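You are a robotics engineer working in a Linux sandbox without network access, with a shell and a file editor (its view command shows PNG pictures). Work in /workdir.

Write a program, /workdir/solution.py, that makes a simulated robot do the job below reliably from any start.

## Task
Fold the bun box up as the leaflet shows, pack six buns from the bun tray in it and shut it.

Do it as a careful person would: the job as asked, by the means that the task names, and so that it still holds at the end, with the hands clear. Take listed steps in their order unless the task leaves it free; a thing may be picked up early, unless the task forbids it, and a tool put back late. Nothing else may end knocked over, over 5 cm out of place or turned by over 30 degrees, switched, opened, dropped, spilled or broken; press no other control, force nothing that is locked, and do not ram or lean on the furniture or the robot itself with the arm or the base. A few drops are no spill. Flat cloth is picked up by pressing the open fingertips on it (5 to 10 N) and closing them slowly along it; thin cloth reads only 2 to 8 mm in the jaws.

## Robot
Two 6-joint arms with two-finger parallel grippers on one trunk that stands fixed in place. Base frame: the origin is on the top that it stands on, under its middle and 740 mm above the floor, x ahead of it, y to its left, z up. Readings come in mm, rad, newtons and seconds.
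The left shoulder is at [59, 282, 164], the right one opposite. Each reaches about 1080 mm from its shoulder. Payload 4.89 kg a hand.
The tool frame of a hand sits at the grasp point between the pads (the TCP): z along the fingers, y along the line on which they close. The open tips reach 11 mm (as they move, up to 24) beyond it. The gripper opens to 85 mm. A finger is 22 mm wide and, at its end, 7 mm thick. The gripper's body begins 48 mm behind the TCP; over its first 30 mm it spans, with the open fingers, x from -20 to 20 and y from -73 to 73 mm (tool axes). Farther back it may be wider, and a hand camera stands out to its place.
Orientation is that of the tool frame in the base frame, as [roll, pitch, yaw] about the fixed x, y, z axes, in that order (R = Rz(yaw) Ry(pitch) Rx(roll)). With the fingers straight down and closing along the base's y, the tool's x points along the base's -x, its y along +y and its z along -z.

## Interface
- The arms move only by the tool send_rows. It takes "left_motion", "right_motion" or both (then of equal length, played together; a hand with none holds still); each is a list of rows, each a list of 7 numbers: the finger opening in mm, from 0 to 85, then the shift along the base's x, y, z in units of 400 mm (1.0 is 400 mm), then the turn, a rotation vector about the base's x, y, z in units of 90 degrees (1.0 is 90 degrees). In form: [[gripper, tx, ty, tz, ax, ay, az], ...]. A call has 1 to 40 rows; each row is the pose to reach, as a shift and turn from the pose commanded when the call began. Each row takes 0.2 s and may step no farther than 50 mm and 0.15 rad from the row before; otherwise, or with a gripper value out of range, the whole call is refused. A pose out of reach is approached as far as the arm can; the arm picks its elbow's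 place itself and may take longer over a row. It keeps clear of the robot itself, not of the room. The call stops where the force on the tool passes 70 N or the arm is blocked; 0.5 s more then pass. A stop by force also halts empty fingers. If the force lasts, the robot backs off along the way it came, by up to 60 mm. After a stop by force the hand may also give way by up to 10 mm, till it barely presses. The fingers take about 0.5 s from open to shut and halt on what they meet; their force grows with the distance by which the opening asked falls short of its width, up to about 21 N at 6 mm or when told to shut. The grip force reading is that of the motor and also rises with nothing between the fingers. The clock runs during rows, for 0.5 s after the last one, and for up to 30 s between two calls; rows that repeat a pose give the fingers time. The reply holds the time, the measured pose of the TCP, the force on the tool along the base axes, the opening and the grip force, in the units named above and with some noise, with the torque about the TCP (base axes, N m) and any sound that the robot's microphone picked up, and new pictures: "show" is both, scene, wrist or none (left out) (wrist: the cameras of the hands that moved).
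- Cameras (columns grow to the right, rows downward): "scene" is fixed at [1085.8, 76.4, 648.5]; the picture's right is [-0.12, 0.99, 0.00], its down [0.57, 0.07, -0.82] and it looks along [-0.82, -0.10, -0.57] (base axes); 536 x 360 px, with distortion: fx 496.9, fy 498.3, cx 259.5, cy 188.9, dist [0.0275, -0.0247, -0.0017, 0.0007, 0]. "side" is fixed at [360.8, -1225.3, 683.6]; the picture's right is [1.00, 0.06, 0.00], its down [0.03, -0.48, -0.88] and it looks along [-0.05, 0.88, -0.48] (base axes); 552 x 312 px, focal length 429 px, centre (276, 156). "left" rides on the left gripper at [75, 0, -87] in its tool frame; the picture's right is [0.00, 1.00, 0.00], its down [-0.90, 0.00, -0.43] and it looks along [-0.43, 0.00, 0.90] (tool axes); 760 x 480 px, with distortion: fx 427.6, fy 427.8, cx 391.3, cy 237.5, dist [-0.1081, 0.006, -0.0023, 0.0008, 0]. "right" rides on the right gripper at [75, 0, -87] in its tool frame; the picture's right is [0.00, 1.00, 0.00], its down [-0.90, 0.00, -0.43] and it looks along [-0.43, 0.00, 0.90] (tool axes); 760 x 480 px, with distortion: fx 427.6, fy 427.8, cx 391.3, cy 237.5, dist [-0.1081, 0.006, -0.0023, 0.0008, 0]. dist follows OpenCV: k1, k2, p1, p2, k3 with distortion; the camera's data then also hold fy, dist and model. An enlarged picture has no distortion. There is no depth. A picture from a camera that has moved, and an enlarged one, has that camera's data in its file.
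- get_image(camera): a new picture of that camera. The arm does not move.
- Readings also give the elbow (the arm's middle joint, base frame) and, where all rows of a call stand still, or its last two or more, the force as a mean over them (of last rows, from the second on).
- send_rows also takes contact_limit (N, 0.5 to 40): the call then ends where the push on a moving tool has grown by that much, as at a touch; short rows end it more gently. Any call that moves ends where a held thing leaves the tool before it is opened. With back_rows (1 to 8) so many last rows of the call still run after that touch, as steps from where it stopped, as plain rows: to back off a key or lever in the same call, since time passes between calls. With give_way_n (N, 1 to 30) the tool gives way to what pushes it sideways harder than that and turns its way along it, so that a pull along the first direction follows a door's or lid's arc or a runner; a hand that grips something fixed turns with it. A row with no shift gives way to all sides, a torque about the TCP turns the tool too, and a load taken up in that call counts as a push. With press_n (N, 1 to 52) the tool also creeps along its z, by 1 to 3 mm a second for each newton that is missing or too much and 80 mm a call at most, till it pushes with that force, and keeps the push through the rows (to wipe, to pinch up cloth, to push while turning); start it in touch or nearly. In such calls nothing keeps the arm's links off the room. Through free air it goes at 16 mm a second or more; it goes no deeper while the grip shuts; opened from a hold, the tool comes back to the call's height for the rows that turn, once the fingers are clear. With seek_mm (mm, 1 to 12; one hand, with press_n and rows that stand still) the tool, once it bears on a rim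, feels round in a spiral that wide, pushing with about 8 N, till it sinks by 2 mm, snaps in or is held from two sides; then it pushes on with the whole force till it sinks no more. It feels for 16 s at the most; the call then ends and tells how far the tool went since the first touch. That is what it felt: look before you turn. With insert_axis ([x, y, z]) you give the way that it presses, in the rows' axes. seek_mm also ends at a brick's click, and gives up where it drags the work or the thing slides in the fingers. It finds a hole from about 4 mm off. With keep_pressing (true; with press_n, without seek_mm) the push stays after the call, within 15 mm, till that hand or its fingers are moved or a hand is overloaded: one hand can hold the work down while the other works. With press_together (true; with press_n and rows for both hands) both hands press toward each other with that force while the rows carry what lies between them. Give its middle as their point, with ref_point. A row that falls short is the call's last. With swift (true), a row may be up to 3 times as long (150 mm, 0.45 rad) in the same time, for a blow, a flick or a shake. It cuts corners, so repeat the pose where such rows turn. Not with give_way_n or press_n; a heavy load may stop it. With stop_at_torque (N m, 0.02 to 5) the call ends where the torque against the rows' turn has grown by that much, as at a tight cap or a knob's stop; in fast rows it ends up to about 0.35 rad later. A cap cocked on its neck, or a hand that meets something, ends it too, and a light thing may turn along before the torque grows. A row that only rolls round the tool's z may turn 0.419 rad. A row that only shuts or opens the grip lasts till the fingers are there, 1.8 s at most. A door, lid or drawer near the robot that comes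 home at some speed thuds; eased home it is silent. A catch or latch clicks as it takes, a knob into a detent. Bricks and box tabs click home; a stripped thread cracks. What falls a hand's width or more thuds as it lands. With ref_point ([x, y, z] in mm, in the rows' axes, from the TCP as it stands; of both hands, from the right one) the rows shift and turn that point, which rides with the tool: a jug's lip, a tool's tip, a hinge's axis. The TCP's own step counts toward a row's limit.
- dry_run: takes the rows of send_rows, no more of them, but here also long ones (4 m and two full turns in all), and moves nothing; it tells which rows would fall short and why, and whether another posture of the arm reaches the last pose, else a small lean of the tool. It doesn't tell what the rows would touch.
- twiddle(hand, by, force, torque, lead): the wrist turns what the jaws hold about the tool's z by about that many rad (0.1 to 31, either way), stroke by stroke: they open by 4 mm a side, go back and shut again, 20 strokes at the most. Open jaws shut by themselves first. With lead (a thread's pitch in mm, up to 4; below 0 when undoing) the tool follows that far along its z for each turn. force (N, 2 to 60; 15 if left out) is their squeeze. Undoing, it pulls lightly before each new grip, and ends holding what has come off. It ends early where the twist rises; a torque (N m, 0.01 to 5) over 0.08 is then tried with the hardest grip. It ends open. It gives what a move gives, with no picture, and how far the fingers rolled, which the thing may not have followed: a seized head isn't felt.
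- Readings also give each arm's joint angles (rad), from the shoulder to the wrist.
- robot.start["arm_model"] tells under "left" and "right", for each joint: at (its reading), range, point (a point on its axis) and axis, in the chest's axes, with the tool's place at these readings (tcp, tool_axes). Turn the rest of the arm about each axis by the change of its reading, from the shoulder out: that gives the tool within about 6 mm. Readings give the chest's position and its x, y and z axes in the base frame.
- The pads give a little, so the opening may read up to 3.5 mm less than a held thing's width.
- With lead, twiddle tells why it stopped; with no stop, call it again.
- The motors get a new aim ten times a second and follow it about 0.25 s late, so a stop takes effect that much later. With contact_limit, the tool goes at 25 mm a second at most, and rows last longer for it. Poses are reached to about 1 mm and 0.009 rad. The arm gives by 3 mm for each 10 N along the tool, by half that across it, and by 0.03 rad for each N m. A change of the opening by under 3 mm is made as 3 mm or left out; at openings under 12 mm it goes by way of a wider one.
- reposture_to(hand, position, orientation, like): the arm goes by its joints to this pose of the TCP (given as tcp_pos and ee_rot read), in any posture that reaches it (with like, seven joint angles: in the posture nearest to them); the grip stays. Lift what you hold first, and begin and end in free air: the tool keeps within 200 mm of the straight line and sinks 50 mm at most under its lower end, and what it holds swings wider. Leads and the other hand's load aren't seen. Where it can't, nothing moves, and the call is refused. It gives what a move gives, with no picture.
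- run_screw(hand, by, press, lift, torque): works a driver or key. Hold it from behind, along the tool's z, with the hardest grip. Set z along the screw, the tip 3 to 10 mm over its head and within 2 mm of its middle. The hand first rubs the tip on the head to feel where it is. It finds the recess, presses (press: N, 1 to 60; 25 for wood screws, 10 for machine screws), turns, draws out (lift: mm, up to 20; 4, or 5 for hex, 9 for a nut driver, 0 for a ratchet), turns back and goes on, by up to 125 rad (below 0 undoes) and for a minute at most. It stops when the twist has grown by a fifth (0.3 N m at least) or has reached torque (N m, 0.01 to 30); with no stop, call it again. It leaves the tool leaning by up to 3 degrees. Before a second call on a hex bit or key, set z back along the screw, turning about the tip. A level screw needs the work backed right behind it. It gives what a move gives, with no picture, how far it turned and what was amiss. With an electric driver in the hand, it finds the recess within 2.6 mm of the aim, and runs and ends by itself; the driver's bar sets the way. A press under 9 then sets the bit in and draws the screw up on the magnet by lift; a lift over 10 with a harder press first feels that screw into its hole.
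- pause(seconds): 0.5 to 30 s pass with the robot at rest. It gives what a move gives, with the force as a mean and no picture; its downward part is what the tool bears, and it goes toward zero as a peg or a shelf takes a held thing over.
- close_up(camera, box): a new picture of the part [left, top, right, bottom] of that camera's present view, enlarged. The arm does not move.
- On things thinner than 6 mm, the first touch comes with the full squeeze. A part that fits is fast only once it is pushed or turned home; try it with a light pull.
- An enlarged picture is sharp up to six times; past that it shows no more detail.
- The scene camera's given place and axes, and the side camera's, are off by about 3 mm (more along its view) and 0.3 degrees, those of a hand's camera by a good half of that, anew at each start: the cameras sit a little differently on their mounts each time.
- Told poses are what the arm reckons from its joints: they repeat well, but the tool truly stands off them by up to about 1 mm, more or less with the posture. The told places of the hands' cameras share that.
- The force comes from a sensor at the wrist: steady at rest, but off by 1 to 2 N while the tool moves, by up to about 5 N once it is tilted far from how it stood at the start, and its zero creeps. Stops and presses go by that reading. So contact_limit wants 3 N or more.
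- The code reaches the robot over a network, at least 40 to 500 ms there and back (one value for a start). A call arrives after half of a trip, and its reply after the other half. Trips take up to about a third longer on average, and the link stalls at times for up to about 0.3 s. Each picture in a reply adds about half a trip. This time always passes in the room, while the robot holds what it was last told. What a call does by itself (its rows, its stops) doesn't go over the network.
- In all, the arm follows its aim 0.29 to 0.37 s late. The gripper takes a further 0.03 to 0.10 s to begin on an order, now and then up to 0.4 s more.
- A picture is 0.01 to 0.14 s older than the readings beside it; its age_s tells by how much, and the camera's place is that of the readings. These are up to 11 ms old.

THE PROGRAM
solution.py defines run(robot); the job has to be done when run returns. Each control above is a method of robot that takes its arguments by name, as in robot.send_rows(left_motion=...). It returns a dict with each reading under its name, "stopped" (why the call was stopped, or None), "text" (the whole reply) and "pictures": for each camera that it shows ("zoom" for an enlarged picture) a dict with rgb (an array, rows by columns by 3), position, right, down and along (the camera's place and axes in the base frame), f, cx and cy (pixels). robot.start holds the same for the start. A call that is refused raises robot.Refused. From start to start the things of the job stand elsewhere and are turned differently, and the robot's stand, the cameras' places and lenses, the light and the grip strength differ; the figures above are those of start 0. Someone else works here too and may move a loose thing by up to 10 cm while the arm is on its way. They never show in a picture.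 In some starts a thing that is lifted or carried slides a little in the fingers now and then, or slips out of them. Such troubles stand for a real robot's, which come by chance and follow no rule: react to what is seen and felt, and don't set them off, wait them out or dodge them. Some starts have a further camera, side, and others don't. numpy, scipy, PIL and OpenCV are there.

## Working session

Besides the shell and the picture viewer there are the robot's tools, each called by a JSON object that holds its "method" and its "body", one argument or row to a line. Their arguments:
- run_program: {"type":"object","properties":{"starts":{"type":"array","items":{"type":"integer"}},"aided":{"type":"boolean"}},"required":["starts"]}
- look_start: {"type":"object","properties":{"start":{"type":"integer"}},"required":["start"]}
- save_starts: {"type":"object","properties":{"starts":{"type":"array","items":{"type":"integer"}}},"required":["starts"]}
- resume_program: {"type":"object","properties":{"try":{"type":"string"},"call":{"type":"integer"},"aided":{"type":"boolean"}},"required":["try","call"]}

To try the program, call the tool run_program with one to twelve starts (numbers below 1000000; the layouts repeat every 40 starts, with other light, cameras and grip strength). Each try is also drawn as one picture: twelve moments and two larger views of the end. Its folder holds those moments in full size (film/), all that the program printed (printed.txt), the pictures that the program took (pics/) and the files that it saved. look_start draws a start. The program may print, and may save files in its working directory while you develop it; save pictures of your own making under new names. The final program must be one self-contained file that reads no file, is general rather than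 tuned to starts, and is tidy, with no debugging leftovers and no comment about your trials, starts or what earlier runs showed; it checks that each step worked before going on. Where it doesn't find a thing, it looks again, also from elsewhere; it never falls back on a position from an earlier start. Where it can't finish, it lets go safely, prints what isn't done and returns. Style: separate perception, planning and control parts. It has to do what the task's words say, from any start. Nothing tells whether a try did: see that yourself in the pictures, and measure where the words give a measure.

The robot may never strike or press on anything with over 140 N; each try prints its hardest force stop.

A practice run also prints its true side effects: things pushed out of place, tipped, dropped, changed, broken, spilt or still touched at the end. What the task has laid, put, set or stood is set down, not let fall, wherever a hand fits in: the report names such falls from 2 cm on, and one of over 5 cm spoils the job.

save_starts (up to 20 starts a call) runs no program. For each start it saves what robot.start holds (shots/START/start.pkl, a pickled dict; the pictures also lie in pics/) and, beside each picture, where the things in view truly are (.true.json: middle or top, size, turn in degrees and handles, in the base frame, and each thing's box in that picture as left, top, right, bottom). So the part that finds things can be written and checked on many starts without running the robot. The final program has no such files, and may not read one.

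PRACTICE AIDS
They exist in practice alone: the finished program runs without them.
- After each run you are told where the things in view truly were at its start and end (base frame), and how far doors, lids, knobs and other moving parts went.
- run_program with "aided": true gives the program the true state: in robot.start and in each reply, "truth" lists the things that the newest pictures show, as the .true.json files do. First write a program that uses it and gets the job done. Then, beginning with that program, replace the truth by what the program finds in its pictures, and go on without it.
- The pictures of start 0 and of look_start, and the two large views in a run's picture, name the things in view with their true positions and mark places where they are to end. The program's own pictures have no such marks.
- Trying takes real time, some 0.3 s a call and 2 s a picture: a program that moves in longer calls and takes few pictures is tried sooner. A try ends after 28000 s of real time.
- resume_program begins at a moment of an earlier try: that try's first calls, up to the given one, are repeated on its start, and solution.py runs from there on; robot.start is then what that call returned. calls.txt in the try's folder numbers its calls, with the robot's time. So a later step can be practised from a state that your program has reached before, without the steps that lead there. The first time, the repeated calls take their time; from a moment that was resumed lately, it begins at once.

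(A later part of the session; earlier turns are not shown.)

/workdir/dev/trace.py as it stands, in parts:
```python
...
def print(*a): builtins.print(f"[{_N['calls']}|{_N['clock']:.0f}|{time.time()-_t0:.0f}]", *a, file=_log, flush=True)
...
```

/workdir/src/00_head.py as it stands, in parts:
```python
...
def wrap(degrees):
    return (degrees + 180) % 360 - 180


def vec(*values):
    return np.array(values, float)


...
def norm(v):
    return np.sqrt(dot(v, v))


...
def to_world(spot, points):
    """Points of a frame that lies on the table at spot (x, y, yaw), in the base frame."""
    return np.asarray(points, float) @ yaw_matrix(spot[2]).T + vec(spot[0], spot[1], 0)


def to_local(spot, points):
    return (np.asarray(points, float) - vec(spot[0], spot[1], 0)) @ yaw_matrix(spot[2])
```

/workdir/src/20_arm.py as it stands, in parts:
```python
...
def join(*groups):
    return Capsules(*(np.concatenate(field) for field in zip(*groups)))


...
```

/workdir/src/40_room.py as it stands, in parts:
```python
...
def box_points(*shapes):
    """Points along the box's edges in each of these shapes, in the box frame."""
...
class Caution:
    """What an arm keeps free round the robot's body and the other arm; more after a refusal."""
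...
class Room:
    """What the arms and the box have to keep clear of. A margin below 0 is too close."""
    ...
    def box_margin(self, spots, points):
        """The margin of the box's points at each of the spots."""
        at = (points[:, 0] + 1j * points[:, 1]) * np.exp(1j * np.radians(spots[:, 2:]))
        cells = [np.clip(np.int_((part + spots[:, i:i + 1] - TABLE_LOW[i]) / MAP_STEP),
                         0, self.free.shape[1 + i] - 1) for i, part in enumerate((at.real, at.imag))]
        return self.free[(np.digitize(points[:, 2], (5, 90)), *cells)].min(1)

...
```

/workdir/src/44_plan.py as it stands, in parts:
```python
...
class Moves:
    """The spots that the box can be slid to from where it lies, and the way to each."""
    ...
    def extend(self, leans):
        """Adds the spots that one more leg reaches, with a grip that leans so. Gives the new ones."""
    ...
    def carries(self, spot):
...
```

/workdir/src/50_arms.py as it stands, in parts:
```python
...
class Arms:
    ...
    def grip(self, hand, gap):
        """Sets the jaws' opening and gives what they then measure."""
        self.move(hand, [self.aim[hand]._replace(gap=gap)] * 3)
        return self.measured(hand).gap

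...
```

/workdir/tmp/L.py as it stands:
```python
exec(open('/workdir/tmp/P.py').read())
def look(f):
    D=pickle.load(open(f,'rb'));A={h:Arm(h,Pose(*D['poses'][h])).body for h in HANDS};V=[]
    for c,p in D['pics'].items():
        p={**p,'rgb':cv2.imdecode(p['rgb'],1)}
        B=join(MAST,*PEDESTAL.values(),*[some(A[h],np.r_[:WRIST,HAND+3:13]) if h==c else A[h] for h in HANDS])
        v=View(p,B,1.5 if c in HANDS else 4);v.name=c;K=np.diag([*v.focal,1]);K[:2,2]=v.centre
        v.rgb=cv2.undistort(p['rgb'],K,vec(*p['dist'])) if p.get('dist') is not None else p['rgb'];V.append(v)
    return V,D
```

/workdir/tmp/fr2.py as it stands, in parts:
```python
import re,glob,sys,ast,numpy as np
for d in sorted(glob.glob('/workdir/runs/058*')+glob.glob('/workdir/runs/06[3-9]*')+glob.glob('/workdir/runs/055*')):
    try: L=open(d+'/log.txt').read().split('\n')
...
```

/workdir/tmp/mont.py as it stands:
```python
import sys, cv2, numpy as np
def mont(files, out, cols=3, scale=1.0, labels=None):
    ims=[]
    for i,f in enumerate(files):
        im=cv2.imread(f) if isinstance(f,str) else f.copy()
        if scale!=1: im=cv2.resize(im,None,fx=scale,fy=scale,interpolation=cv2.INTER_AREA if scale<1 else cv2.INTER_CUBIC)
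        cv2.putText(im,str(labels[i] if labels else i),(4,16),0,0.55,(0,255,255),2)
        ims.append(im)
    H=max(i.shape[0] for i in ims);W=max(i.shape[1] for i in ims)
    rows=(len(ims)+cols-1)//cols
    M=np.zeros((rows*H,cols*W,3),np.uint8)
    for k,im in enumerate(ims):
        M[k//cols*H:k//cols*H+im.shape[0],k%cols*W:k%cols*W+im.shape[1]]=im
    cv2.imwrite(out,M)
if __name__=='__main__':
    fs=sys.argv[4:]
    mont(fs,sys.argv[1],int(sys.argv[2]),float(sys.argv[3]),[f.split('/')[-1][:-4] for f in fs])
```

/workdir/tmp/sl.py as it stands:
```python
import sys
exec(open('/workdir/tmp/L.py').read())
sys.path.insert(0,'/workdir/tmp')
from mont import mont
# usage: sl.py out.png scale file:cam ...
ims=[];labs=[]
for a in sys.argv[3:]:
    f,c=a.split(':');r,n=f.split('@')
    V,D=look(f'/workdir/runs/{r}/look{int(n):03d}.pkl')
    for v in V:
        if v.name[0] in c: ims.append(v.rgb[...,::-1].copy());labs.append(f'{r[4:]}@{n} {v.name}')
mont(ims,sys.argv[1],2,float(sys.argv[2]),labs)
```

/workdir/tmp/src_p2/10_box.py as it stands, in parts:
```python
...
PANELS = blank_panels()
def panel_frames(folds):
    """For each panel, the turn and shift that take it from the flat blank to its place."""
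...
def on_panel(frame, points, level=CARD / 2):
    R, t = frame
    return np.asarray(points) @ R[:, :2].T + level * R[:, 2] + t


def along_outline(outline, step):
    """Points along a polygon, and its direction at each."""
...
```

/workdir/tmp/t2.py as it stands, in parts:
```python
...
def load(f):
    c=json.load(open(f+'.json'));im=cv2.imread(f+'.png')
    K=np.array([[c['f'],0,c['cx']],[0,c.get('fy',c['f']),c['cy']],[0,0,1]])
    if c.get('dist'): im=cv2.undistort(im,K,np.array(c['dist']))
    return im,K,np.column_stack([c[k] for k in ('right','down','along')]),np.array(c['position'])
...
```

```bash
cd /workdir && python3 tmp/sl.py tmp/a.png 0.8 063_start293@44:ls 063_start293@45:ls && ./lg 063_start293 255 275 'fit|Try|CARRY|PLAN|carry' | cut -c1-200
```

```text
258 look31 fit [82.9 -213.2 6.3] share 0.87 sd 2.2 ERR [-3.1 -2.2 -0.7] tilt 0 0.7s {r be: 85.0,r side: 90.3,l be: 90.1,l side: 88.2,r fe: 85.2}
258 look31 fit [82.6 -213. 6.3] share 0.80 sd 2.3 ERR [-3.4 -2. -0.7] tilt 0 0.5s {r be: 85.0,r side: 90.3,l be: 90.1,l side: 88.2,r fe: 85.2}
258 CARRY left Pinch 0 [84.4 -209.5 6.4] [234.4 -184.5 41.4]
260 travel r 10 [-283.3 93.6 329.6] F [0.8,0.0,0.8] g 0.0 12.4 
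262 travel l 9 [-99.1 0.2 124.4] F [0.4,0.8,0.2] g 36.0 0.0 
265 look32 fit [80.6 -214.3 6.4] share 0.88 sd 6.6 ERR [-5.4 -3.3 -0.6] tilt 0 0.2s {l side: 88.2,l fe: 87.5,l be: 90.1,r fe: 85.2,r be: 85.0}
265 Trying again: the box does not look as it should.
269 look33 fit [80.2 -210.6 6.6] share 0.86 sd 3.7 ERR [-5.8 0.4 -0.4] tilt 0 0.2s {l side: 88.2,l fe: 87.5,l be: 90.1,r fe: 85.2,r be: 85.0}
269 PLANNED 7 True cost 893 123s
269 CARRY left Pinch 0 [80.2 -210.6 6.6] [230.2 -185.6 41.6]
271 travel l 3 [-99. -0.4 125.3] F [-0.2,0.9,0.1] g 36.0 0.0 
274 look34 fit [80.4 -209.6 6.3] share 0.89 sd 3.8 ERR [-5.6 1.4 -0.7] tilt 0 0.2s {l side: 88.2,l be: 90.1,l fe: 87.5,r fe: 85.2,r be: 85.0}
```

View /workdir/tmp/a.png

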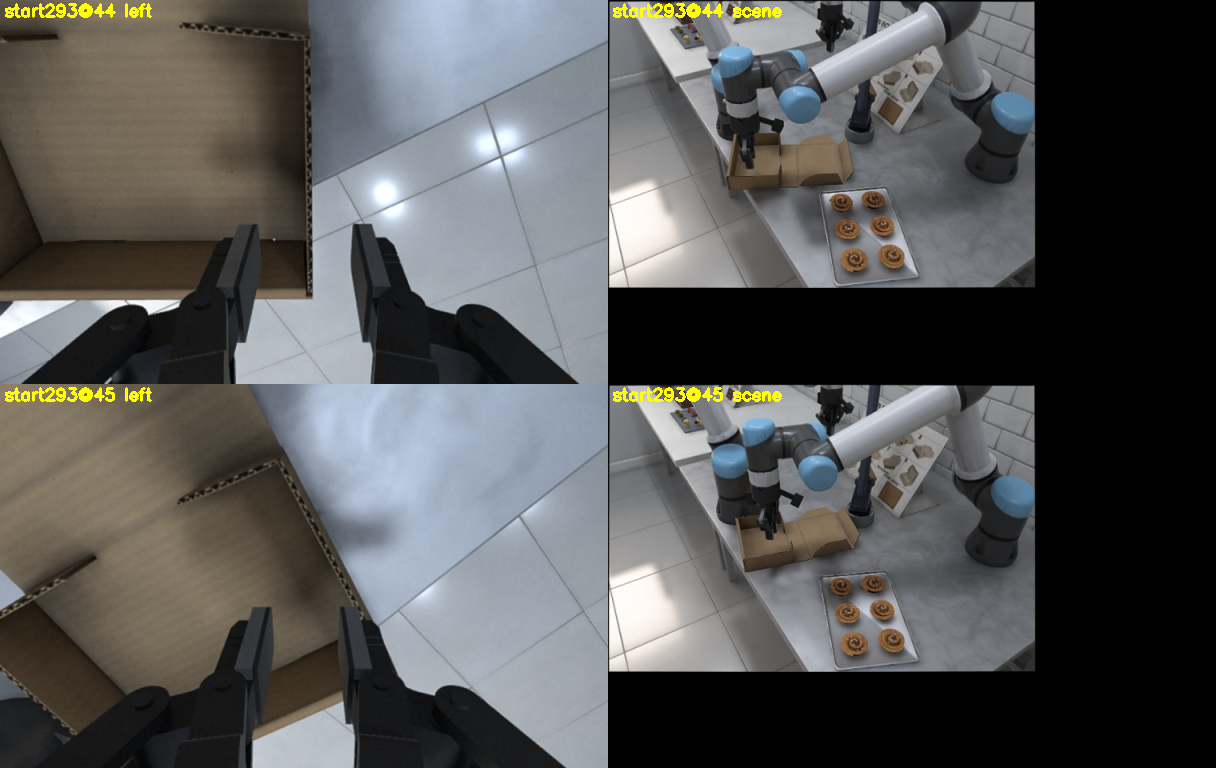

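```bash
cd /workdir && cat tmp/P.py; cat > tmp/c1.py <<'E'
exec(open('/workdir/tmp/P.py').read())
import ast,sys
np.set_printoptions(precision=1,suppress=True,linewidth=200)
def state(run,call):
    best=None
    for l in open(f'/workdir/runs/{run}/log.txt'):
        if 'STATE' in l:
            S=ast.literal_eval(l.split('STATE ')[1])
            if S['call']<=call: best=S
    return best
S=state('063_start293',374)
edge, leaflet, tray, buns, home = S['room']
room=Room(vec(*edge), vec(*leaflet), vec(*tray), [vec(*v) for v in buns], Caution())
m=Moves(room,vec(230.2,-285.6,16.6),S['folds']); m.extend([0])
for c in m.carries(vec(30.2,-185.6,-58.4)):
    print(c.hand,c.grip.down.p)
    pts=box_points(S['folds'])
    for s in c.path:
        w=to_world(s,pts); st=pts[:,2]>5
        i=norm(w[st][:,:2]).argmin()
        print(s, room.box_margin(s[None],pts), to_world(s,c.grip.down.p), 'nearest standing',pts[st][i],norm(w[st][i,:2]))
E
python3 tmp/c1.py
```

```text
import sys,pickle,glob,time,json
sys.path.insert(0,'/workdir/tmp')
def src(*fs):
    for f in fs: exec(compile(open(f).read(),f,'exec'),globals())
src(*[f for f in sorted(glob.glob('/workdir/src/*.py')) if f[13]<'5'])
np.set_printoptions(precision=1,suppress=True,linewidth=200)
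from lay import layout
def pose_of(r,h): return Pose(vec(*r[h+'_tcp_pos']),Rotation.from_euler('xyz',r[h+'_ee_rot']).as_matrix(),max(0,r[h+'_finger_gap']))
def views_of(r,cams=('left','right','scene'),arms=None):
    A={h:Arm(h,pose_of(arms or r,h)).body for h in HANDS};V=[]
    for c,p in r['pictures'].items():
        if c not in cams: continue
        B=join(MAST,*PEDESTAL.values(),*[some(A[h],np.r_[:WRIST,HAND+3:13]) if h==c else A[h] for h in HANDS])
        v=View(p,B,1.5 if c in HANDS else 4);v.rgb=p['rgb'];v.name=c
        K=np.diag([*v.focal,1]);K[:2,2]=v.centre
        if p.get('dist') is not None: v.rgb=cv2.undistort(p['rgb'],K,vec(*p['dist']))
        V.append(v)
    return V
def surveys():
    for d in sorted(glob.glob('/workdir/runs/*/survey.pkl')):
        n=int(d.split('start')[1].split('/')[0]);D=pickle.load(open(d,'rb'))
        yield n,D
def overlay(v,spot,folds):
    im=v.rgb[:,:,::-1].copy()
    l,i,at,n=silhouette(v,spot,folds,np.zeros(6))
    if len(at):
        o,f=edge_offsets(v,at,n,4)
        for p,k in zip(at,f): cv2.circle(im,tuple(np.int32(p*8)),8,(0,255,0) if k else (0,0,255),-1,shift=3)
    return im
left [99.  0. 60.]
[ 230.2 -285.6   16.6] [13.9] [ 325.1 -257.3   60. ] nearest standing [-78.5 288.   35.9] 79.4493613346643
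[ 205.2 -260.6   11.6] [4.7] [ 302.2 -240.7   60. ] nearest standing [-84.2 275.5  18.7] 67.71236772644136
[ 180.2 -235.6    6.6] [9.6] [ 278.5 -224.2   60. ] nearest standing [-84.2 275.5  18.7] 70.78328041479709
[ 155.2 -235.6    1.6] [13.4] [ 254.2 -232.8   60. ] nearest standing [-84.2 275.5  18.7] 73.53070867060195
[ 130.2 -235.6   -3.4] [16.7] [ 229.  -241.5   60. ] nearest standing [-84.2 275.5  18.7] 76.61513291160225
[ 105.2 -235.6   -8.4] [20.4] [ 203.1 -250.1   60. ] nearest standing [-84.2 275.5  18.7] 79.25292869160513
[  80.2 -210.6  -13.4] [24.2] [ 176.5 -233.5   60. ] nearest standing [-84.2 275.5  18.7] 98.84768624941661
[  55.2 -185.6  -18.4] [22.9] [ 149.1 -216.8   60. ] nearest standing [-98.6  71.   27.2] 88.56162561103201
[  30.2 -185.6  -23.4] [15.7] [ 121.1 -224.9   60. ] nearest standing [-98.6  71.   27.2] 87.388738060066
[  30.2 -185.6  -28.4] [14.7] [ 117.3 -232.7   60. ] nearest standing [-98.6  71.   27.2] 79.58408948731967
[  30.2 -185.6  -33.4] [9.4] [ 112.8 -240.1   60. ] nearest standing [-98.6  71.   27.2] 73.23692808165823
[   5.2 -185.6  -38.4] [6.7] [  82.8 -247.1   60. ] nearest standing [-98.6  71.   27.2] 74.2013011970146
[   5.2 -185.6  -43.4] [8.4] [  77.1 -253.6   60. ] nearest standing [-98.6  71.   27.2] 68.60201514528923
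[   5.2 -185.6  -48.4] [3.8] [  70.9 -259.6   60. ] nearest standing [-98.6  71.   27.2] 65.15730567300609
[   5.2 -185.6  -53.4] [3.5] [  64.2 -265.1   60. ] nearest standing [-98.6  71.   27.2] 64.2421495443187
[  30.2 -185.6  -58.4] [2.7] [  82.1 -269.9   60. ] nearest standing [-98.6  71.   27.2] 75.35615404565516
```

```bash
cd /workdir && cat > tmp/c2.py <<'E'
exec(open('/workdir/tmp/P.py').read())
import ast,sys
for d in sys.argv[1:]:
    L=open(d+'/log.txt').read().split('\n'); cur=None; folds=None
    for k,l in enumerate(L):
        m=re.match(r'\[(\d+)\|.*?\] +(.*)',l)
        if not m: continue
        t=m[2]
        if t.startswith('STATE'): S=ast.literal_eval(t[6:])
        g=re.match(r'CARRY (\w+) Pinch (\S+) \[(.*?)\] \[(.*?)\]',t)
        if g:
            a,b=(vec(*map(float,g[i].split())) for i in(3,4))
            edge, leaflet, tray, buns, home = S['room']
            room=Room(vec(*edge), vec(*leaflet), vec(*tray), [vec(*v) for v in buns], Caution(), vec(*home))
            mv=Moves(room,a,S['folds']); mv.grips=[x for x in mv.grips if x.lean==int(g[2])]; mv.extend([int(g[2])])
            cs=mv.carries(mv.spots[norm((mv.spots-b)[:,:2]).__add__(abs(wrap((mv.spots-b)[:,2]))).argmin()])
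            if not cs: continue
            path=cs[0].path
            spots = np.vstack([path[:1], path, path[-1:]]); spots[:, 2] = np.unwrap(spots[:, 2], period=360)
            spots = np.vstack([path[:1],(spots[:-2] + 2 * spots[1:-1] + spots[2:]) / 4, spots[-1:]]); spots[:, 2] = np.unwrap(spots[:, 2], period=360)
            spots=np.vstack([np.linspace(p,q,4) for p,q in zip(spots[:-1],spots[1:])])
            pts=np.vstack([on_panel(f,along_outline(PANELS[n].outline,6)[0]) for n,f in panel_frames(S['folds']).items()])
            pts=pts[pts[:,2]>6]
            W=np.array([to_world(s,pts) for s in spots]); D=norm(W[...,:2]); i=np.unravel_index(D.argmin(),D.shape)
            F=[];
            for l2 in L[k+1:k+30]:
                h=re.search(r'/carry \w \d+ \[.*?\] F \[(.*?)\].* g (\S+)',l2)
                if h: F.append((round(float(norm(vec(*map(float,h[1].split(',')))))),h[2]))
                if 'CARRY' in l2 or 'PLAN ' in l2: break
                if ' fit ' in l2 and F:
                    e=vec(*map(float,re.search(r'fit \[(.*?)\]',l2)[1].split()))-b; e[2]=wrap(e[2]); break
            if D.min()<76 or max([f[0] for f in F]+[0])>3 or abs(e[2])>3: print(d[-12:],m[1],'near',round(D.min()),W[i].round(),F,e,flush=True)
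E
(python3 tmp/c2.py runs/063_start2* > tmp/o1.txt 2>&1 &  python3 tmp/c2.py runs/063_start3* runs/058_start2{41,44,47,49,54,56,61,70} > tmp/o2.txt 2>&1; wait); cat tmp/o1.txt tmp/o2.txt | sort -k4 -n | cut -c1-150
```

```text
063_start293 391 near 50 [ 27. -42.  36.] [(1, '2.8')] [-2.7 -1.8 -0.1]
063_start283 375 near 58 [ 55. -21.  10.] [(4, '3.2')] [-1.4 -0.5 -0.2]
063_start300 384 near 61 [ 15. -59.  53.] [(1, '9.7'), (1, '9.7')] [-1.1  2.2  0. ]
063_start300 421 near 61 [ 15. -59.  53.] [(1, '9.7')] [-0.4  0.2 -0.1]
063_start300 182 near 62 [ 55. -30.  37.] [(1, '2.9')] [-1.1  0.4 -0.2]
063_start300 216 near 62 [ 55. -30.  37.] [(5, '2.9')] [-0.7 -1.2 -0.2]
063_start280 323 near 63 [-12. -61.   9.] [(4, '2.8')] [-1.3  1.1  0.2]
063_start283 422 near 63 [ 12. -61.  19.] [(1, '9.7'), (1, '9.7')] [-4.3 -2.5 -0.2]
063_start293 465 near 63 [ 54. -33. 106.] [(1, '2.8')] [-4.9  1.1  0.3]
063_start293 374 near 64 [63.  5.  9.] [(11, '9.9'), (28, '14.3'), (23, '13.6')] [175.1 -86.2  88.4]
063_start293 429 near 64 [64. -2. 10.] [(8, '3.7')] [2.8 1.7 0.6]
063_start300 344 near 65 [ 31. -57.  45.] [(1, '2.9')] [-0.8  0.3 -0.6]
058_start241 228 near 67 [ 41. -53.  41.] [(1, '2.8')] [-0.3  0.8  0. ]
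058_start241 262 near 67 [ 41. -53.  41.] [(1, '2.8')] [-3.   1.7 -0.2]
063_start290 562 near 67 [ 29. -61.  53.] [(2, '3.2')] [-2.  -1.9  0.6]
058_start241 194 near 68 [-18. -66.   8.] [(1, '2.8')] [-2.5 -3.9 -0.9]
063_start280 361 near 69 [ 61. -33.  36.] [(2, '2.8')] [ 0.2 -0.7 -0.1]
058_start247 324 near 70 [ 65. -26.  10.] [(1, '3.0')] [ 1.1 -0.5 -0.1]
063_start280 126 near 70 [  2. -70.  38.] [(6, '2.8')] [ 0.7 -1.3 -0.1]
063_start300 148 near 70 [-17. -68.   8.] [(1, '2.9')] [-1.5  1.6 -0.4]
063_start280 401 near 71 [ 66. -26.  33.] [(1, '2.8')] [ 0.7 -0.3  0.1]
063_start300 112 near 72 [ 11. -71.   9.] [(2, '2.9')] [-2.1  0.6 -0.3]
058_start256 69 near 73 [ 61. -40.  38.] [(1, '2.6')] [-0.4 -0.3 -0.1]
063_start291 304 near 73 [56. 47.  9.] [(1, '2.7')] [-2.1 -0.6 -0.1]
058_start241 306 near 74 [ -3. -74.  49.] [(4, '2.8')] [-3.6  2.5 -0.4]
058_start241 158 near 75 [ 22. -72.   9.] [(1, '2.8')] [ 5.5 -1.1 -0.3]
058_start249 302 near 75 [41. 63.  9.] [(1, '2.9')] [ 1.2 -0.6  0.3]
058_start241 365 near 76 [-15. -74.  49.] [(3, '9.6')] [ 0.2  0.1 -0.4]
063_start293 595 near 76 [ 24. -72.  53.] [(3, '3.1')] [0.  3.1 0.5]
063_start280 554 near 84 [ 83.   8. 145.] [(5, '3.2')] [ 0.7  1.3 -0.1]
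063_start290 339 near 84 [ 13. -83.  49.] [(3, '2.7'), (4, '2.7')] [-0.3 -1.9  0.1]
063_start308 321 near 84 [ 67. -50.  10.] [(5, '2.8')] [ 1.5 -0.3  0.2]
058_start256 415 near 88 [  8. -88.  53.] [(1, '9.6')] [115.4 -27.2  36. ]
063_start308 177 near 108 [ 91. -58.   8.] [(5, '2.8')] [0.6 2.1 0. ]
058_start249 160 near 110 [ 84. -71.  37.] [(4, '2.9')] [ 0.1  2.4 -0.3]
063_start293 152 near 111 [  14. -110.   38.] [(4, '3.1')] [-1.6 -3.3 -0.3]
058_start254 521 near 113 [107. -36.  49.] [(10, '3.3')] [ 0.2 -1.4 -0.8]
058_start256 585 near 114 [-70. -90.  53.] [(4, '3.3')] [0.7 1.2 1. ]
063_start295 130 near 118 [ -41. -110.   52.] [(5, '2.7')] [-3.5  0.5 -0.6]
058_start244 95 near 120 [ -11. -120.   43.] [(4, '3.2')] [-2.2  0.9 -0.6]
063_start295 236 near 127 [  58. -113.   37.] [(4, '2.7')] [-3.2 -1.2 -0.5]
063_start295 56 near 137 [134. -29.  52.] [(4, '2.7')] [-0.8  0.6 -0.2]
063_start293 269 near 144 [  29. -141.   41.] [(4, '2.8')] [-2.5 -3.3 -0.1]
063_start293 186 near 145 [120. -81.   8.] [(4, '3.1')] [-1.6 -3.2 -0.4]
063_start303 101 near 159 [132. -89.   8.] [(5, '2.6')] [ 0.4 -1.4 -0.1]
063_start303 340 near 161 [161. -14. 147.] [(5, '2.6')] [0.  0.7 0.1]
058_start247 399 near 166 [164. -24. 147.] [(4, '3.0')] [ 0.4  0.  -0.5]
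063_start283 175 near 171 [155. -73.   8.] [(4, '3.2')] [-1.6 -0.1 -0.6]
058_start261 372 near 176 [150. -92. 147.] [(5, '3.2')] [-0.4  2.   0.2]
063_start295 282 near 178 [151. -94.   8.] [(4, '2.7')] [-0.1 -1.1  0. ]
063_start317 588 near 427 [290. 314. 145.] [(6, '9.6'), (3, '9.6')] [0.8 1.1 0.4]
```

```bash
cd /workdir && for a in "283 548 582" "291 459 492" "308 443 480" "317 533 570" "299 526 562"; do set -- $a; echo "== $1"; ./lg 063_start$1 $2 $3 'BUNS|grip|ease|Try' | cut -c1-220; done; echo; ./lg 063_start295 440 530 'BUNS|fit|Try|PLAN|grip' | cut -c1-200
```

```text
== 283
550 BUNS 1 of 6 [([477.0,177.0],2.2)]
551 lower r 5 [-361. -120.4 58.6] F [0.6,0.5,0.6] g 70.5 0.0 
552 ease_down r 13 [-360.6 -120.6 34.1] F [0.7,0.5,0.4] g 70.5 0.0 
553 grip r 3 [-360.6 -120.6 34.1] F [0.9,1.0,0.2] g 47.7 0.0 
557 Trying again: the jaws did not get the bun.
558 grip r 3 [-360.6 -120.6 34.] F [0.7,0.7,0.8] g 59.7 0.0 
567 BUNS 5 of 18 [([293.0,-81.0],4.1),([199.0,-151.0],3.2),([275.0,-159.0],0.0),([231.0,-195.0],2.0),([323.0,-127.0],1.0)]
572 BUNS 3 of 18 [([399.0,189.0],3.2),([273.0,-159.0],2.0),([229.0,-197.0],2.0)]
575 BUNS 1 of 6 [([397.0,189.0],1.4)]
576 lower r 5 [-301.4 -179.1 57.7] F [0.6,0.9,0.6] g 70.5 0.0 
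577 ease_down r 12 [-301.9 -179.1 34.] F [0.6,1.0,0.4] g 70.5 0.0 
578 grip r 3 [-301.8 -179. 33.7] F [0.6,0.7,0.9] g 48.8 5.5 r3: the held thing left the tool 
579 grip r 1 [-301.8 -179. 33.9] F [0.2,0.7,1.8] g 47.7 2.3 
== 291
461 BUNS 2 of 6 [([403.0,17.0],0.0),([357.0,133.0],3.2)]
462 lower l 5 [-271.2 111.9 57.8] F [0.5,-0.6,-0.3] g 71.0 0.0 
463 ease_down l 12 [-271.6 111.5 33.9] F [1.2,-0.4,1.1] g 71.0 0.1 
464 grip l 3 [-271.5 111.4 33.9] F [1.0,-0.5,1.0] g 46.8 0.0 
468 Trying again: the jaws did not get the bun.
469 grip l 3 [-271.5 111.4 33.8] F [1.2,-0.3,1.2] g 58.9 0.1 
478 BUNS 3 of 18 [([253.0,-155.0],3.6),([213.0,-261.0],5.1),([233.0,-209.0],2.2)]
483 BUNS 4 of 18 [([355.0,135.0],1.4),([317.0,25.0],3.2),([437.0,101.0],1.0),([235.0,-205.0],6.7)]
486 BUNS 1 of 6 [([317.0,23.0],1.4)]
487 lower l 5 [-247.3 28.9 58.] F [1.4,-0.7,0.7] g 70.6 0.1 
488 ease_down l 13 [-247.7 28.4 33.5] F [0.6,-0.9,0.9] g 70.6 0.2 
489 grip l 3 [-247.5 28.5 34.3] F [0.9,-0.7,0.1] g 48.4 2.5 r3: the held thing left the tool 
490 grip l 1 [-247.5 28.5 34.3] F [0.8,-1.0,-0.4] g 47.6 2.1 
== 308
445 BUNS 2 of 6 [([307.0,119.0],2.8),([389.0,217.0],2.2)]
446 lower l 5 [266.8 66. 58.3] F [0.1,0.8,-0.5] g 70.4 0.0 
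447 ease_down l 13 [266.3 66.3 33.5] F [0.4,0.8,-0.8] g 70.4 0.1 
448 grip l 3 [266.4 66.3 33.5] F [0.5,0.8,-0.7] g 47.1 0.1 
452 Trying again: the jaws did not get the bun.
453 grip l 3 [266.4 66.3 33.5] F [0.5,0.6,-0.7] g 59.2 0.1 
467 BUNS 4 of 18 [([241.0,-197.0],2.2),([275.0,-87.0],3.6),([359.0,59.0],2.2),([397.0,127.0],2.8)]
472 BUNS 4 of 18 [([357.0,61.0],3.0),([301.0,211.0],1.4),([397.0,127.0],2.8),([389.0,217.0],2.2)]
475 BUNS 2 of 6 [([357.0,61.0],3.0),([301.0,209.0],1.4)]
476 lower l 5 [226. 0.9 57.8] F [0.2,0.9,-0.9] g 70.4 0.1 
477 ease_down l 12 [225.2 1.5 33.5] F [0.5,0.8,-0.5] g 70.4 0.1 
478 grip l 3 [225.2 1.5 33.8] F [0.2,0.9,0.3] g 47.7 1.5 
== 317
535 BUNS 1 of 6 [([107.0,-243.0],1.4)]
536 lower l 5 [-13.6 -747.4 57.8] F [0.0,-0.3,1.0] g 70.8 0.0 
537 ease_down l 12 [-13.5 -747.6 34.6] F [0.0,-0.5,2.0] g 70.8 0.1 
538 grip l 3 [-13.6 -747.6 34.5] F [-0.1,-0.2,1.3] g 46.7 0.1 
542 Trying again: the jaws did not get the bun.
543 grip l 3 [-13.6 -747.6 34.5] F [-0.1,-0.2,1.4] g 58.9 0.2 
557 BUNS 5 of 18 [([353.0,443.0],2.8),([375.0,495.0],3.0),([427.0,471.0],2.0),([479.0,447.0],2.0),([457.0,397.0],1.0)]
562 BUNS 1 of 18 [([169.0,-195.0],1.0)]
567 BUNS 1 of 6 [([171.0,-197.0],2.2)]
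568 lower l 5 [31.8 -680.8 58.] F [0.4,-0.2,1.5] g 70.5 0.1 
569 ease_down l 13 [32. -681.1 33.9] F [-0.2,0.0,2.1] g 70.5 0.0 
570 grip l 3 [32.1 -681.2 33.5] F [-0.2,-0.3,1.9] g 48.4 0.2 r3: the held thing left the tool 
== 299
528 BUNS 2 of 6 [([469.0,107.0],5.0),([357.0,163.0],5.8)]
529 lower l 5 [310.8 -83.7 58.1] F [0.4,-0.4,-0.1] g 70.0 0.0 
530 ease_down l 13 [310.6 -83.8 33.7] F [-0.1,-0.3,0.4] g 70.0 0.0 
531 grip l 3 [310.8 -83.9 33.7] F [0.2,0.3,0.1] g 47.2 0.1 
535 Trying again: the jaws did not get the bun.
536 grip l 3 [310.7 -83.9 33.7] F [0.3,0.3,0.4] g 59.2 0.0 
550 BUNS 3 of 18 [([245.0,-207.0],3.0),([281.0,-103.0],7.3),([263.0,-155.0],5.8)]
555 BUNS 3 of 18 [([405.0,95.0],5.0),([439.0,191.0],6.1),([355.0,161.0],7.1)]
558 BUNS 2 of 6 [([407.0,95.0],5.4),([441.0,191.0],6.1)]
559 lower l 5 [279.5 -27.9 58.] F [0.0,-0.2,0.1] g 70.0 0.1 
560 ease_down l 13 [279.7 -27.9 34.6] F [-0.1,0.5,0.3] g 70.0 0.1 
561 grip l 3 [279.8 -27.9 34.1] F [0.0,0.3,0.8] g 47.6 2.1 

440 grip l 3 [-15. 61. 60.2] F [-0.5,-0.3,-0.5] g 36.5 0.1 
444 look51 fit [-134.3 -171.6 62.] share 0.94 sd 2.0 ERR [-0.3 -0.6 -0.] tilt 0 0.4s {wall top: 82.0,inner wall: 97.1,front wall: 89.5,lid flap: 53.1,l fe: 89.6,r fe: 89.6,l wing: 92.2,lid: 8.6}
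444 PLAN bun right cost 210 lean 0 None [-133.5 -171.5 61.9]
449 BUNS 2 of 6 [([297.0,33.0],0.0),([351.0,91.0],1.4)]
449 Trying again: the bun has been moved.
450 grip l 3 [596.2 -393.4 219.5] F [-0.6,-0.2,0.0] g 48.3 0.1 
451 grip r 3 [336.1 -280.6 125.2] F [0.1,0.2,0.3] g 82.5 0.1 
454 look53 fit [-133.3 -181.3 62.3] share 0.92 sd 18.2 ERR [0.7 -10.3 0.3] tilt 0 0.4s {r fe: 89.6,r side: 89.9,wall top: 82.0,front wall: 89.5,inner wall: 97.1}
459 look54 fit [-135. -172.4 62.] share 0.97 sd 2.6 ERR [-1. -1.4 0.] tilt 0 0.4s {lid flap: 53.1,l wing: 92.2,lid: 8.6,r wing: 91.5,wall top: 82.0,l be: 86.8,back wall: 43.7,l side: 90.2}
464 look55 fit [-135.2 -172.2 62.] share 0.96 sd 2.5 ERR [-1.2 -1.2 0.] tilt 0 0.4s {lid flap: 53.1,l wing: 92.2,lid: 8.6,r wing: 91.5,wall top: 82.0,l be: 86.8,back wall: 43.7,l side: 90.2}
464 BUNS 0 of 18 []
469 BUNS 6 of 18 [([353.0,91.0],1.4),([347.0,179.0],2.0),([263.0,83.0],1.0),([361.0,1.0],1.4),([299.0,33.0],2.0),([257.0,173.0],2.2)]
469 PLANNED 2 True cost 365 6s
469 PLAN bun right cost 45 lean 0 None [-135.2 -172.2 62.]
474 BUNS 3 of 6 [([261.0,83.0],2.2),([297.0,33.0],0.0),([345.0,179.0],0.0)]
477 grip r 3 [411.4 -230.3 34.7] F [-0.7,0.2,3.3] g 46.0 3.0 
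485 look58 fit [-131.7 -173.2 62.1] share 0.87 sd 3.2 ERR [2.3 -2.2 0.1] tilt 0 0.3s {l be: 86.8,l side: 90.2,l wing: 92.2,back wall: 43.7,l fe: 89.6,wall top: 82.0,lid: 8.6,inner wall: 97.1}
488 grip r 3 [-58.3 32.2 34.6] F [0.0,0.5,-0.5] g 57.8 0.1 
489 PLAN bun right cost 45 lean 0 None [-135.2 -172.2 62.]
492 BUNS 3 of 6 [([297.0,31.0],2.0),([343.0,177.0],2.8),([255.0,169.0],3.0)]
495 grip r 3 [381.3 -283. 34.1] F [0.4,0.1,0.8] g 46.7 1.9 
501 look60 fit [-131.2 -172.2 61.9] share 0.90 sd 4.6 ERR [2.8 -1.2 -0.1] tilt 0 0.5s {r be: 86.5,r side: 89.9,back wall: 43.7,wall top: 82.0,r fe: 89.6,inner wall: 97.1,lid: 8.6,front wall: 89.5,r wi
506 grip r 3 [381.5 -282.5 34.1] F [0.4,0.4,0.8] g 57.8 0.1 
507 Trying again: the box does not look as it should.
508 grip r 3 [381.1 -282.3 130.3] F [0.7,0.3,-0.5] g 69.5 0.1 
511 look61 fit [-131.6 -178.1 62.4] share 0.93 sd 17.2 ERR [2.4 -7.1 0.4] tilt 0 0.5s {r fe: 89.6,r side: 89.9,wall top: 82.0,front wall: 89.5,inner wall: 97.1}
516 look62 fit [-133.5 -173.9 61.7] share 0.97 sd 2.6 ERR [0.5 -2.9 -0.3] tilt 0 0.4s {l wing: 92.2,wall top: 82.0,lid flap: 53.1,l side: 90.2,lid: 8.6,l fe: 89.6,inner wall: 97.1,l be: 86.8}
521 look63 fit [-133.4 -173.9 61.8] share 0.97 sd 2.6 ERR [0.6 -2.9 -0.2] tilt 0 0.4s {l wing: 92.2,wall top: 82.0,lid flap: 53.1,lid: 8.6,l side: 90.2,l fe: 89.6,l be: 86.8,inner wall: 97.1}
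521 BUNS 1 of 18 [([-189.0,-211.0],3.2)]
526 BUNS 5 of 18 [([353.0,91.0],1.4),([347.0,179.0],2.0),([299.0,33.0],2.2),([361.0,1.0],1.4),([257.0,173.0],2.2)]
526 PLANNED 2 True cost 361 6s
526 PLAN bun right cost 48 lean 0 None [-133.4 -173.9 61.8]
```

```bash
cd /workdir && cp -r src tmp/src_bak_063 && cat src/00_head.py | sed -n 1,93p; cat src/46_route.py; sed -n 80,184p src/20_arm.py
```

```text
"""Folds the bun box up, packs six buns in it and shuts it.

Lengths are in mm and angles in degrees. The parts, in this order: the models of the box and
the arms, perception, planning, control, and the job that ties them together.
"""
import copy
import itertools
import re
from collections import Counter, namedtuple
from contextlib import suppress

import cv2
import numpy as np
from scipy.sparse import csr_matrix
from scipy.sparse.csgraph import dijkstra
from scipy.spatial.transform import Rotation

X, Y, UP = np.eye(3)
DOWN = -UP
HANDS = ('left', 'right')


class Trouble(Exception):
    """A step did not go as planned."""


class NoRoom(Trouble):
    """The planner finds no way."""


class Blocked(Trouble):
    """The arms' controller refuses a pose. `bodies` are the two arms as they would then stand."""

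    def __init__(self, why, *bodies):
        super().__init__(why)
        self.bodies = bodies


def other(hand):
    return HANDS[hand == 'left']


def sin(degrees):
    return np.sin(np.radians(degrees))


def cos(degrees):
    return np.cos(np.radians(degrees))


def wrap(degrees):
    return (degrees + 180) % 360 - 180


def vec(*values):
    return np.array(values, float)


def dot(a, b):
    return np.einsum('...i,...i->...', a, b)


def norm(v):
    return np.sqrt(dot(v, v))


def unit(v):
    v = np.asarray(v, float)
    return v / (norm(v)[..., None] + 1e-12)


def turn(axis, degrees):
    return Rotation.from_rotvec(unit(axis) * np.radians(degrees)).as_matrix()


def heading(degrees):
    return np.stack([cos(degrees), sin(degrees), 0 * np.asarray(degrees)], -1)


def yaw_matrix(degrees):
    x = heading(degrees)
    return np.stack([x, np.cross(UP, x), np.broadcast_to(UP, x.shape)], -1)


def to_world(spot, points):
    """Points of a frame that lies on the table at spot (x, y, yaw), in the base frame."""
    return np.asarray(points, float) @ yaw_matrix(spot[2]).T + vec(spot[0], spot[1], 0)


def to_local(spot, points):
    return (np.asarray(points, float) - vec(spot[0], spot[1], 0)) @ yaw_matrix(spot[2])


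# ---------------------------------------------------------------- planning: routes through the air

ROUTE_STEP = vec(40, 40, 40, 0.1, 0.1, 6)  # of the TCP in three directions, the tilts and the roll


def along_route(corners):
    """Stances close enough together to be rows. The arm gets time to reach each corner."""
    stances = [corners[0]]
    for one, two in zip(corners, corners[1:]):
        change = (two - one) / ROUTE_STEP
        change[0] *= np.radians(max(one[1], two[1]))
        turned = norm(change[3:5]) + abs(change[5]) + abs(two[0] - one[0]) / ROUTE_STEP[5]
        count = int(np.ceil(max(norm(change[:3]), 0.8 * turned) - 0.01))
        stances += list(np.linspace(one, two, count + 1)[1:]) + [two] * (count > 0)
    return np.array(stances)


def detours(one, two, random):
    """Corners of routes from one stance to another, the plainest first."""
    yield [one, two]
    routes = []
    for height, out in itertools.product((0, *PASSING_HEIGHTS), (0, *PASSING_OUT)):
        lifted = [np.r_[end[:2], max(end[2], height), end[3:]] for end in (one, two)]
        passing = [vec(end[0], out, *end[2:3], 0, 0, end[5]) if out else end for end in lifted]
        routes.append([one, lifted[0], *passing, lifted[1], two])
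        for roll in (one[5], two[5], 0):
            routes.append([one, lifted[0], *(np.r_[end[:5], roll] for end in passing), lifted[1], two])
    yield from sorted(routes, key=lambda corners: len(along_route(corners)))
    for _ in range(150):
        vias = [vec(end[0], 450, 270, 0, 0, 0) + vec(25, 170, 110, 0.4, 0.4, 140)
                * random.uniform(-1, 1, 6) for end in (one, two)]
        yield [one, *vias, two]


def plan_route(room, things, hand, start, goal, obstacle, random):
    """The poses that take a hand past the other arm, which stands still; None if there is no way."""
    def margins(poses):
        arm = Arm(hand, poses)
        return np.minimum(room.arm_margin(arm, things), room.caution.between(arm.body, obstacle))

    ends = margins(stack([start._replace(gap=goal.gap), goal]))
    if ends[1] < -12:
        return None
    best = (0, None)
    for corners in detours(stance_of(hand, start), stance_of(hand, goal), random):
        poses = posed(hand, along_route(corners), goal.gap)
        margin, rows = margins(poses), np.arange(len(poses.gap))
        least = np.minimum(ends[0] + 3 * rows, ends[1] + 3 * np.maximum(rows[::-1] - 1, 0)) - 3
        spare = np.where(margin < np.minimum(least, 15), margin, 15).min()
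        if spare > best[0]:
            best = spare, [Pose(*pose) for pose in zip(*poses)][1:] + [goal]
        if spare >= 15:
            break
    return best[1]


def parking(room, things, hand, pose, busy):
    """Poses in which an arm is well out of the way of `busy`, the nearest first."""
    now = stance_of(hand, pose)
    stances = np.array([(bearing, out, height, 0, 0, np.clip(now[5], -120, 120))
                        for bearing in range(-135, 136, 15) for out in (380, 500)
                        for height in (220, 330)], float)
    poses = posed(hand, stances, pose.gap)
    arm = Arm(hand, poses)
    apart = room.caution.between(arm.body, busy)
    costs = ([len(along_route([now, stance])) for stance in stances] - np.minimum(apart, 150) / 20
             + tight(apart - 12))
    free = (room.arm_margin(arm, things) > 15) & (apart > 0)
    return [rows_of(poses, i) for i in np.argsort(costs) if free[i]]


def swept(hand, poses):
    """The capsules of an arm at all of these poses."""
    body = Arm(hand, poses).body
    count = body.a[..., 0, 0].size
    return Capsules(body.a.reshape(-1, 3), body.b.reshape(-1, 3), np.tile(body.r, count))


def plan_travel(room, things, now, goals, random):
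    """Legs (hand, poses), one after the other, that take each hand to the first of its goal poses.

    A hand without goals makes way for all of the other's.
    """
    def legs(stops):
        at, found = dict(now), []
        for hand, goal in stops:
            if goal is not at[hand]:
                obstacle = Arm(other(hand), at[other(hand)]).body
                found.append((hand, plan_route(room, things, hand, at[hand], goal, obstacle, random)))
                if not found[-1][1]:
                    return None
            at[hand] = goal
        return found

    ends = {hand: [rows_of(poses, 0)] for hand, poses in goals.items()}
    for idle in set(HANDS) - set(goals):
        busy = swept(other(idle), goals[other(idle)])
        clear = room.caution.between(Arm(idle, now[idle]).body, busy) > 22
        ends[idle] = [now[idle]] * int(clear) + parking(room, things, idle, now[idle], busy)[:12:3]
    pairs = [dict(zip(HANDS, pair)) for pair in itertools.product(*(ends[hand] for hand in HANDS))]
    plans = [[(first, pair[first]), (other(first), pair[other(first)])]
             for pair in pairs for first in HANDS]
    for stops in plans[:2 * len(pairs)]:
        (first, goal), (second, _) = stops
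        busy = swept(first, stack([now[first], goal]))
        plans += [[(second, aside)] + stops
                  for aside in parking(room, things, second, now[second], busy)[:15:5]]
    for stops in plans:
        found = legs(stops)
        if found is not None:
            return found
    raise NoRoom('no way for the arms')


def plan_waiting(room, things, hand, goal, busy, obstacle, random):
    """Where a hand can wait clear of `busy`, and its route from there to a goal."""
    for pose in parking(room, things, hand, goal, busy)[:10]:
        if route := plan_route(room, things, hand, pose, goal, obstacle, random):
            return pose, route
    raise Trouble('no way for the second hand')


def placed(spot, pose):
    """Poses given in the box frame, in the base frame; a batch of spots adds a first axis."""
    spot = np.asarray(spot, float)
    spot = spot.reshape(spot.shape[:-1] + (1,) * np.ndim(pose.gap) + (3,))
    M = yaw_matrix(spot[..., 2])
    p = dot(M, pose.p[..., None, :]) + spot * vec(1, 1, 0)
    return Pose(p, M @ pose.R, pose.gap + 0 * p[..., 0])


def hand_segments(pose):
    """The two ends of each capsule from HAND on."""
    p, (x, y, z) = pose.p, np.moveaxis(pose.R, -1, 0)
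    gap = np.asarray(pose.gap, float)[..., None]
    wide = gap / 85
    ends = [(p - 255 * z, p - 135 * z), (p - 76 * z - 22 * y, p - 76 * z + 22 * y),
            (p + 82 * x - 98 * z, p + 45 * x - 116 * z)]
    ends += [(p + s * (52 + 13 * wide) * y - (62 + 22 * wide) * z,
              p + s * (22 + 44 * wide) * y - (26 + 12 * wide) * z) for s in (1, -1)]
    ends += [(p + s * (gap / 2 + 4) * y - (45 + 5 * wide) * z,
              p + s * (gap / 2 + 2) * y + (tip_reach(gap) - 10) * z) for s in (1, -1)]
    return ends


def as_capsules(ends, radii):
    return Capsules(*(np.stack(np.broadcast_arrays(*field), -2) for field in zip(*ends)), radii)


def hand_capsules(pose):
    return as_capsules(hand_segments(pose), ARM_RADII[HAND:])


def wrist_axes(hand, p, z):
    """The wrist's centre from the shoulder, the arm's plane and the axis of the fifth joint."""
    side = SIDE[hand]
    wrist = p - WRIST_TO_TCP * z - SHOULDER[hand]
    out = np.maximum(norm(wrist[..., :2]), WRIST_OFFSET + 1)
    swing = np.degrees(np.arctan2(wrist[..., 1], wrist[..., 0])
                       + side * np.arcsin(WRIST_OFFSET / out))
    ahead = heading(swing)
    inward = side * np.cross(ahead, UP)
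    return wrist, swing, ahead, inward, side * unit(np.cross(inward, z))


class Arm:
    """The joint angles and the capsules of an arm at a pose, or at a batch of poses."""

    def __init__(self, hand, pose):
        z, x = pose.R[..., 2], pose.R[..., 0]
        wrist, self.swing, ahead, inward, fifth = wrist_axes(hand, pose.p, z)
        span = wrist - WRIST_LINK * fifth
        far, high = dot(span, ahead), span[..., 2]
        self.bend = np.degrees(np.arccos(np.clip(
            (far ** 2 + high ** 2 - UPPER_ARM ** 2 - FOREARM ** 2) / (2 * UPPER_ARM * FOREARM),
            -1, 1)))
        self.lean = np.degrees(np.arctan2(far, high) - np.arctan2(
            FOREARM * sin(self.bend), UPPER_ARM + FOREARM * cos(self.bend)))
        self.roll = np.degrees(np.arctan2(dot(np.cross(fifth, x), z), -dot(fifth, x)))
        base = SHOULDER[hand]
        elbow = base + UPPER_ARM * (ahead * sin(self.lean)[..., None]
                                    + UP * cos(self.lean)[..., None])
        centre = base + wrist
        first = centre - WRIST_LINK * fifth - WRIST_OFFSET * inward
        ends = [(base + 38 * inward, base + 150 * inward),
                (base + 138 * inward, elbow + 138 * inward),
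                (elbow + 20 * inward, elbow + 145 * inward), (elbow, first),
                (first, first + 110 * inward), (centre - 122 * fifth, centre)]
        self.hand = hand
        self.body = as_capsules(ends + hand_segments(pose), ARM_RADII)

    def own_margin(self):
        """How far the arm is from its joints' ends and from its own pedestal and shoulder."""
        joints = np.minimum.reduce([2 * (168 - abs(self.roll)), 3 * (160 - self.bend),
                                    self.bend - 15, 160 - abs(self.swing)])
        return np.minimum.reduce([
            joints,
            clearance(some(self.body, slice(WRIST, None)), PEDESTAL[self.hand]) - 16,
            clearance(some(self.body, slice(WRIST + 1, None)), some(self.body, slice(2))) - 20])


def rolled(hand, p, z, roll):
    """The tool's axes, given its z and the angle of the last joint."""
    fifth = wrist_axes(hand, p, z)[4]
    x = np.cross(z, fifth) * sin(roll)[..., None] - fifth * cos(roll)[..., None]
    return np.stack([x, np.cross(z, x), z], -1)


def stance_of(hand, pose):
    """A pose as numbers between which the arm moves well.

    They are the TCP's bearing and distance from the shoulder, its height, two tilts and the roll.
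    """
    out = pose.p - SHOULDER[hand]
    bearing = np.degrees(np.arctan2(out[1], out[0]))
    tilts = (pose.R[:, 2] @ yaw_matrix(bearing))[:2]
    return vec(bearing, norm(out[:2]), pose.p[2], *tilts, Arm(hand, pose).roll)


def posed(hand, stances, gap):
    bearing, out, height, ahead, aside, roll = np.moveaxis(stances, -1, 0)
    p = SHOULDER[hand] * (1, 1, 0) + out[..., None] * heading(bearing) + height[..., None] * UP
    z = np.stack([ahead, aside, -np.sqrt(1 - ahead ** 2 - aside ** 2)], -1)
    z = dot(yaw_matrix(bearing), z[..., None, :])
    return Pose(p, rolled(hand, p, z, roll), gap + 0 * roll)
```

```bash
cd /workdir && cat > tmp/ld.py <<'E'
exec(open('/workdir/tmp/P.py').read())
for d in sorted(glob.glob('/workdir/runs/058*')+glob.glob('/workdir/runs/06[3-9]*')):
    L=open(d+'/log.txt').read().split('\n'); on=False; out=[]
    for l in L:
        m=re.match(r'\[(\d+)\|.*?\] +(.*)',l)
        if not m: continue
        t=m[2]
        if t.startswith('PLAN lid'): on=True; out=[]; seen=False
        if not on: continue
        g=re.match(r'look(\d+) fit',t)
        if g and not seen:
            seen=True
            D=pickle.load(open(f'{d}/look{int(g[1]):03d}.pkl','rb')); T=D['truth']
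            b=[x for x in T if x['name']=='bun box']
            if b:
                s=vec(*b[0]['centre'][:2],b[0]['yaw'])
                P={tuple(np.round(to_local(s,vec(*x['centre']))[:2])) for x in T if x['name']=='bun'}
                out.append(' '.join(f'{x:.0f},{y:.0f}' for x,y in sorted(P) if y<0))
                out.append(' '.join(f"{n[8:].replace('left','l').replace('right','r')}={v}" for n,v in sorted({(x['name'],x['now']) for x in T if 'now' in x and re.search('side|wing|inner',x['name'])})).replace(' lid ','').replace(' side','s').replace(' wall',''))
        g=re.match(r'(tuck_flap|press_lid)/straddle \w (\d+) \[(.*?)\] F \[(.*?)\]',t)
        if g:
            p=[float(x) for x in g[3].split()];F=[float(x) for x in g[4].split(',')]
            out.append(f'z{p[2]:.0f}/{F[2]:.0f}')
        if 'Trying' in t or 'press_lid/move' in t or 'shut/press_lid' in t: print(d[-12:],m[1],' | '.join(out[:2]),' '.join(out[2:]),t[14:] if 'Trying' in t else ''); on=False
E
python3 tmp/ld.py
```

```text
058_start241 570 -57,-22 3,-23 61,-23 | lwing=92.6 rwing=93.6 z94/1 z84/7 z77/3 z71/2 z66/2 z66/2 
058_start244 537 -57,-20 2,-20 60,-21 | lwing=92.7 rwing=92.4 z95/2 z85/11 z78/3 z71/3 z66/4 z66/4 
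058_start247 549 -58,-26 1,-25 58,-25 | lwing=92.1 rwing=92.5 z94/1 z84/5 z81/12 z81/26 the lid does not go down.
058_start247 589 -59,-29 -1,-27 57,-27 | lwing=92.1 rwing=92.4 z94/1 z83/4 z77/3 z71/2 z66/2 z66/2 
058_start249 567 -58,-25 1,-26 59,-26 | lwing=92.2 rwing=92.5 z94/1 z94/2 z83/7 z76/3 z71/2 z66/2 z66/2 
058_start254 510 -55,-24 3,-24 60,-25 | lwing=92.6 rwing=92.7 z94/1 z84/6 z81/13 z81/26 the lid does not go down.
058_start254 561 -54,-28 4,-27 61,-28 | lwing=86.9 rwing=92.6 z93/1 z81/1 z75/1 z70/2 z64/2 z64/2 
058_start254 596 -54,-27 5,-26 60,-27 | lwing=86.9 rwing=92.6 z94/1 z84/4 z77/3 z71/2 z66/3 z66/3 
058_start256 625 -57,-24 1,-23 59,-24 | lwing=92.1 rwing=92.0 z94/0 z84/6 z77/2 z71/2 z66/1 z66/1 
058_start261 547 -56,-25 0,-25 60,-25 | lwing=92.1 rwing=92.1 z94/3 z82/5 z77/4 z71/3 z66/3 z66/2 
058_start270 479 -58,-25 0,-22 59,-21 | lwing=92.6 rwing=92.5 rs=90.3 z94/2 z83/5 z77/2 z71/3 z66/1 z66/1 
063_start280 592 -56,-26 1,-25 59,-25 | lwing=92.3 rwing=91.9 z94/2 z83/7 z77/3 z70/4 z65/3 z65/3 
063_start283 622 -57,-27 -0,-22 60,-25 | lwing=91.6 ls=90.0 rwing=91.9 z95/2 z94/2 z84/8 z76/3 z71/3 z66/3 z66/2 
063_start285 601 -59,-25 -1,-27 56,-25 | lwing=92.2 rwing=91.6 z94/1 z84/7 z77/2 z71/1 z66/2 z66/2 
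063_start290 602 -56,-22 -0,-24 59,-25 | lwing=92.2 rwing=92.5 z95/1 z84/6 z78/3 z71/2 z66/3 z66/2 
063_start291 566 -56,-21 2,-21 60,-22 | lwing=92.4 rwing=92.4 rs=90.0 z95/0 z94/-0 z82/5 z76/2 z71/2 z66/2 z66/2 
063_start293 635 -58,-26 -1,-26 56,-26 | lwing=91.8 rwing=92.5 z93/3 z83/6 z77/3 z71/4 z66/4 z66/4 
063_start295 656 -62,-22 -2,-21 57,-22 | lwing=92.2 rwing=91.4 rs=89.9 z95/2 z84/7 z77/3 z72/3 z66/2 z66/2 
063_start299 651 -59,-19 -0,-21 59,-20 | lwing=92.7 ls=89.9 rwing=92.5 z94/1 z83/6 z77/2 z70/2 z66/2 z66/2 
063_start300 584 -56,-23 1,-23 59,-22 | lwing=92.3 rwing=92.3 z94/2 z84/6 z77/3 z71/3 z66/2 z66/2 
063_start303 500 -58,-23 -0,-25 58,-23 | lwing=92.1 rwing=91.9 z94/2 z84/8 z77/3 z71/4 z66/4 z66/4 
063_start308 584 -60,-23 -1,-23 58,-22 | lwing=92.6 rwing=92.3 rs=89.8 z94/1 z84/6 z77/3 z71/2 z66/3 z66/3 
063_start317 625 -57,-22 -2,-23 58,-21 | lwing=92.2 rwing=92.0 z95/2 z83/7 z81/15 z80/27 the lid does not go down.
063_start317 665 -57,-24 -2,-25 58,-22 | lwing=92.2 rwing=91.9 z94/3 z84/8 z77/5 z71/4 z66/4 z66/4 
```

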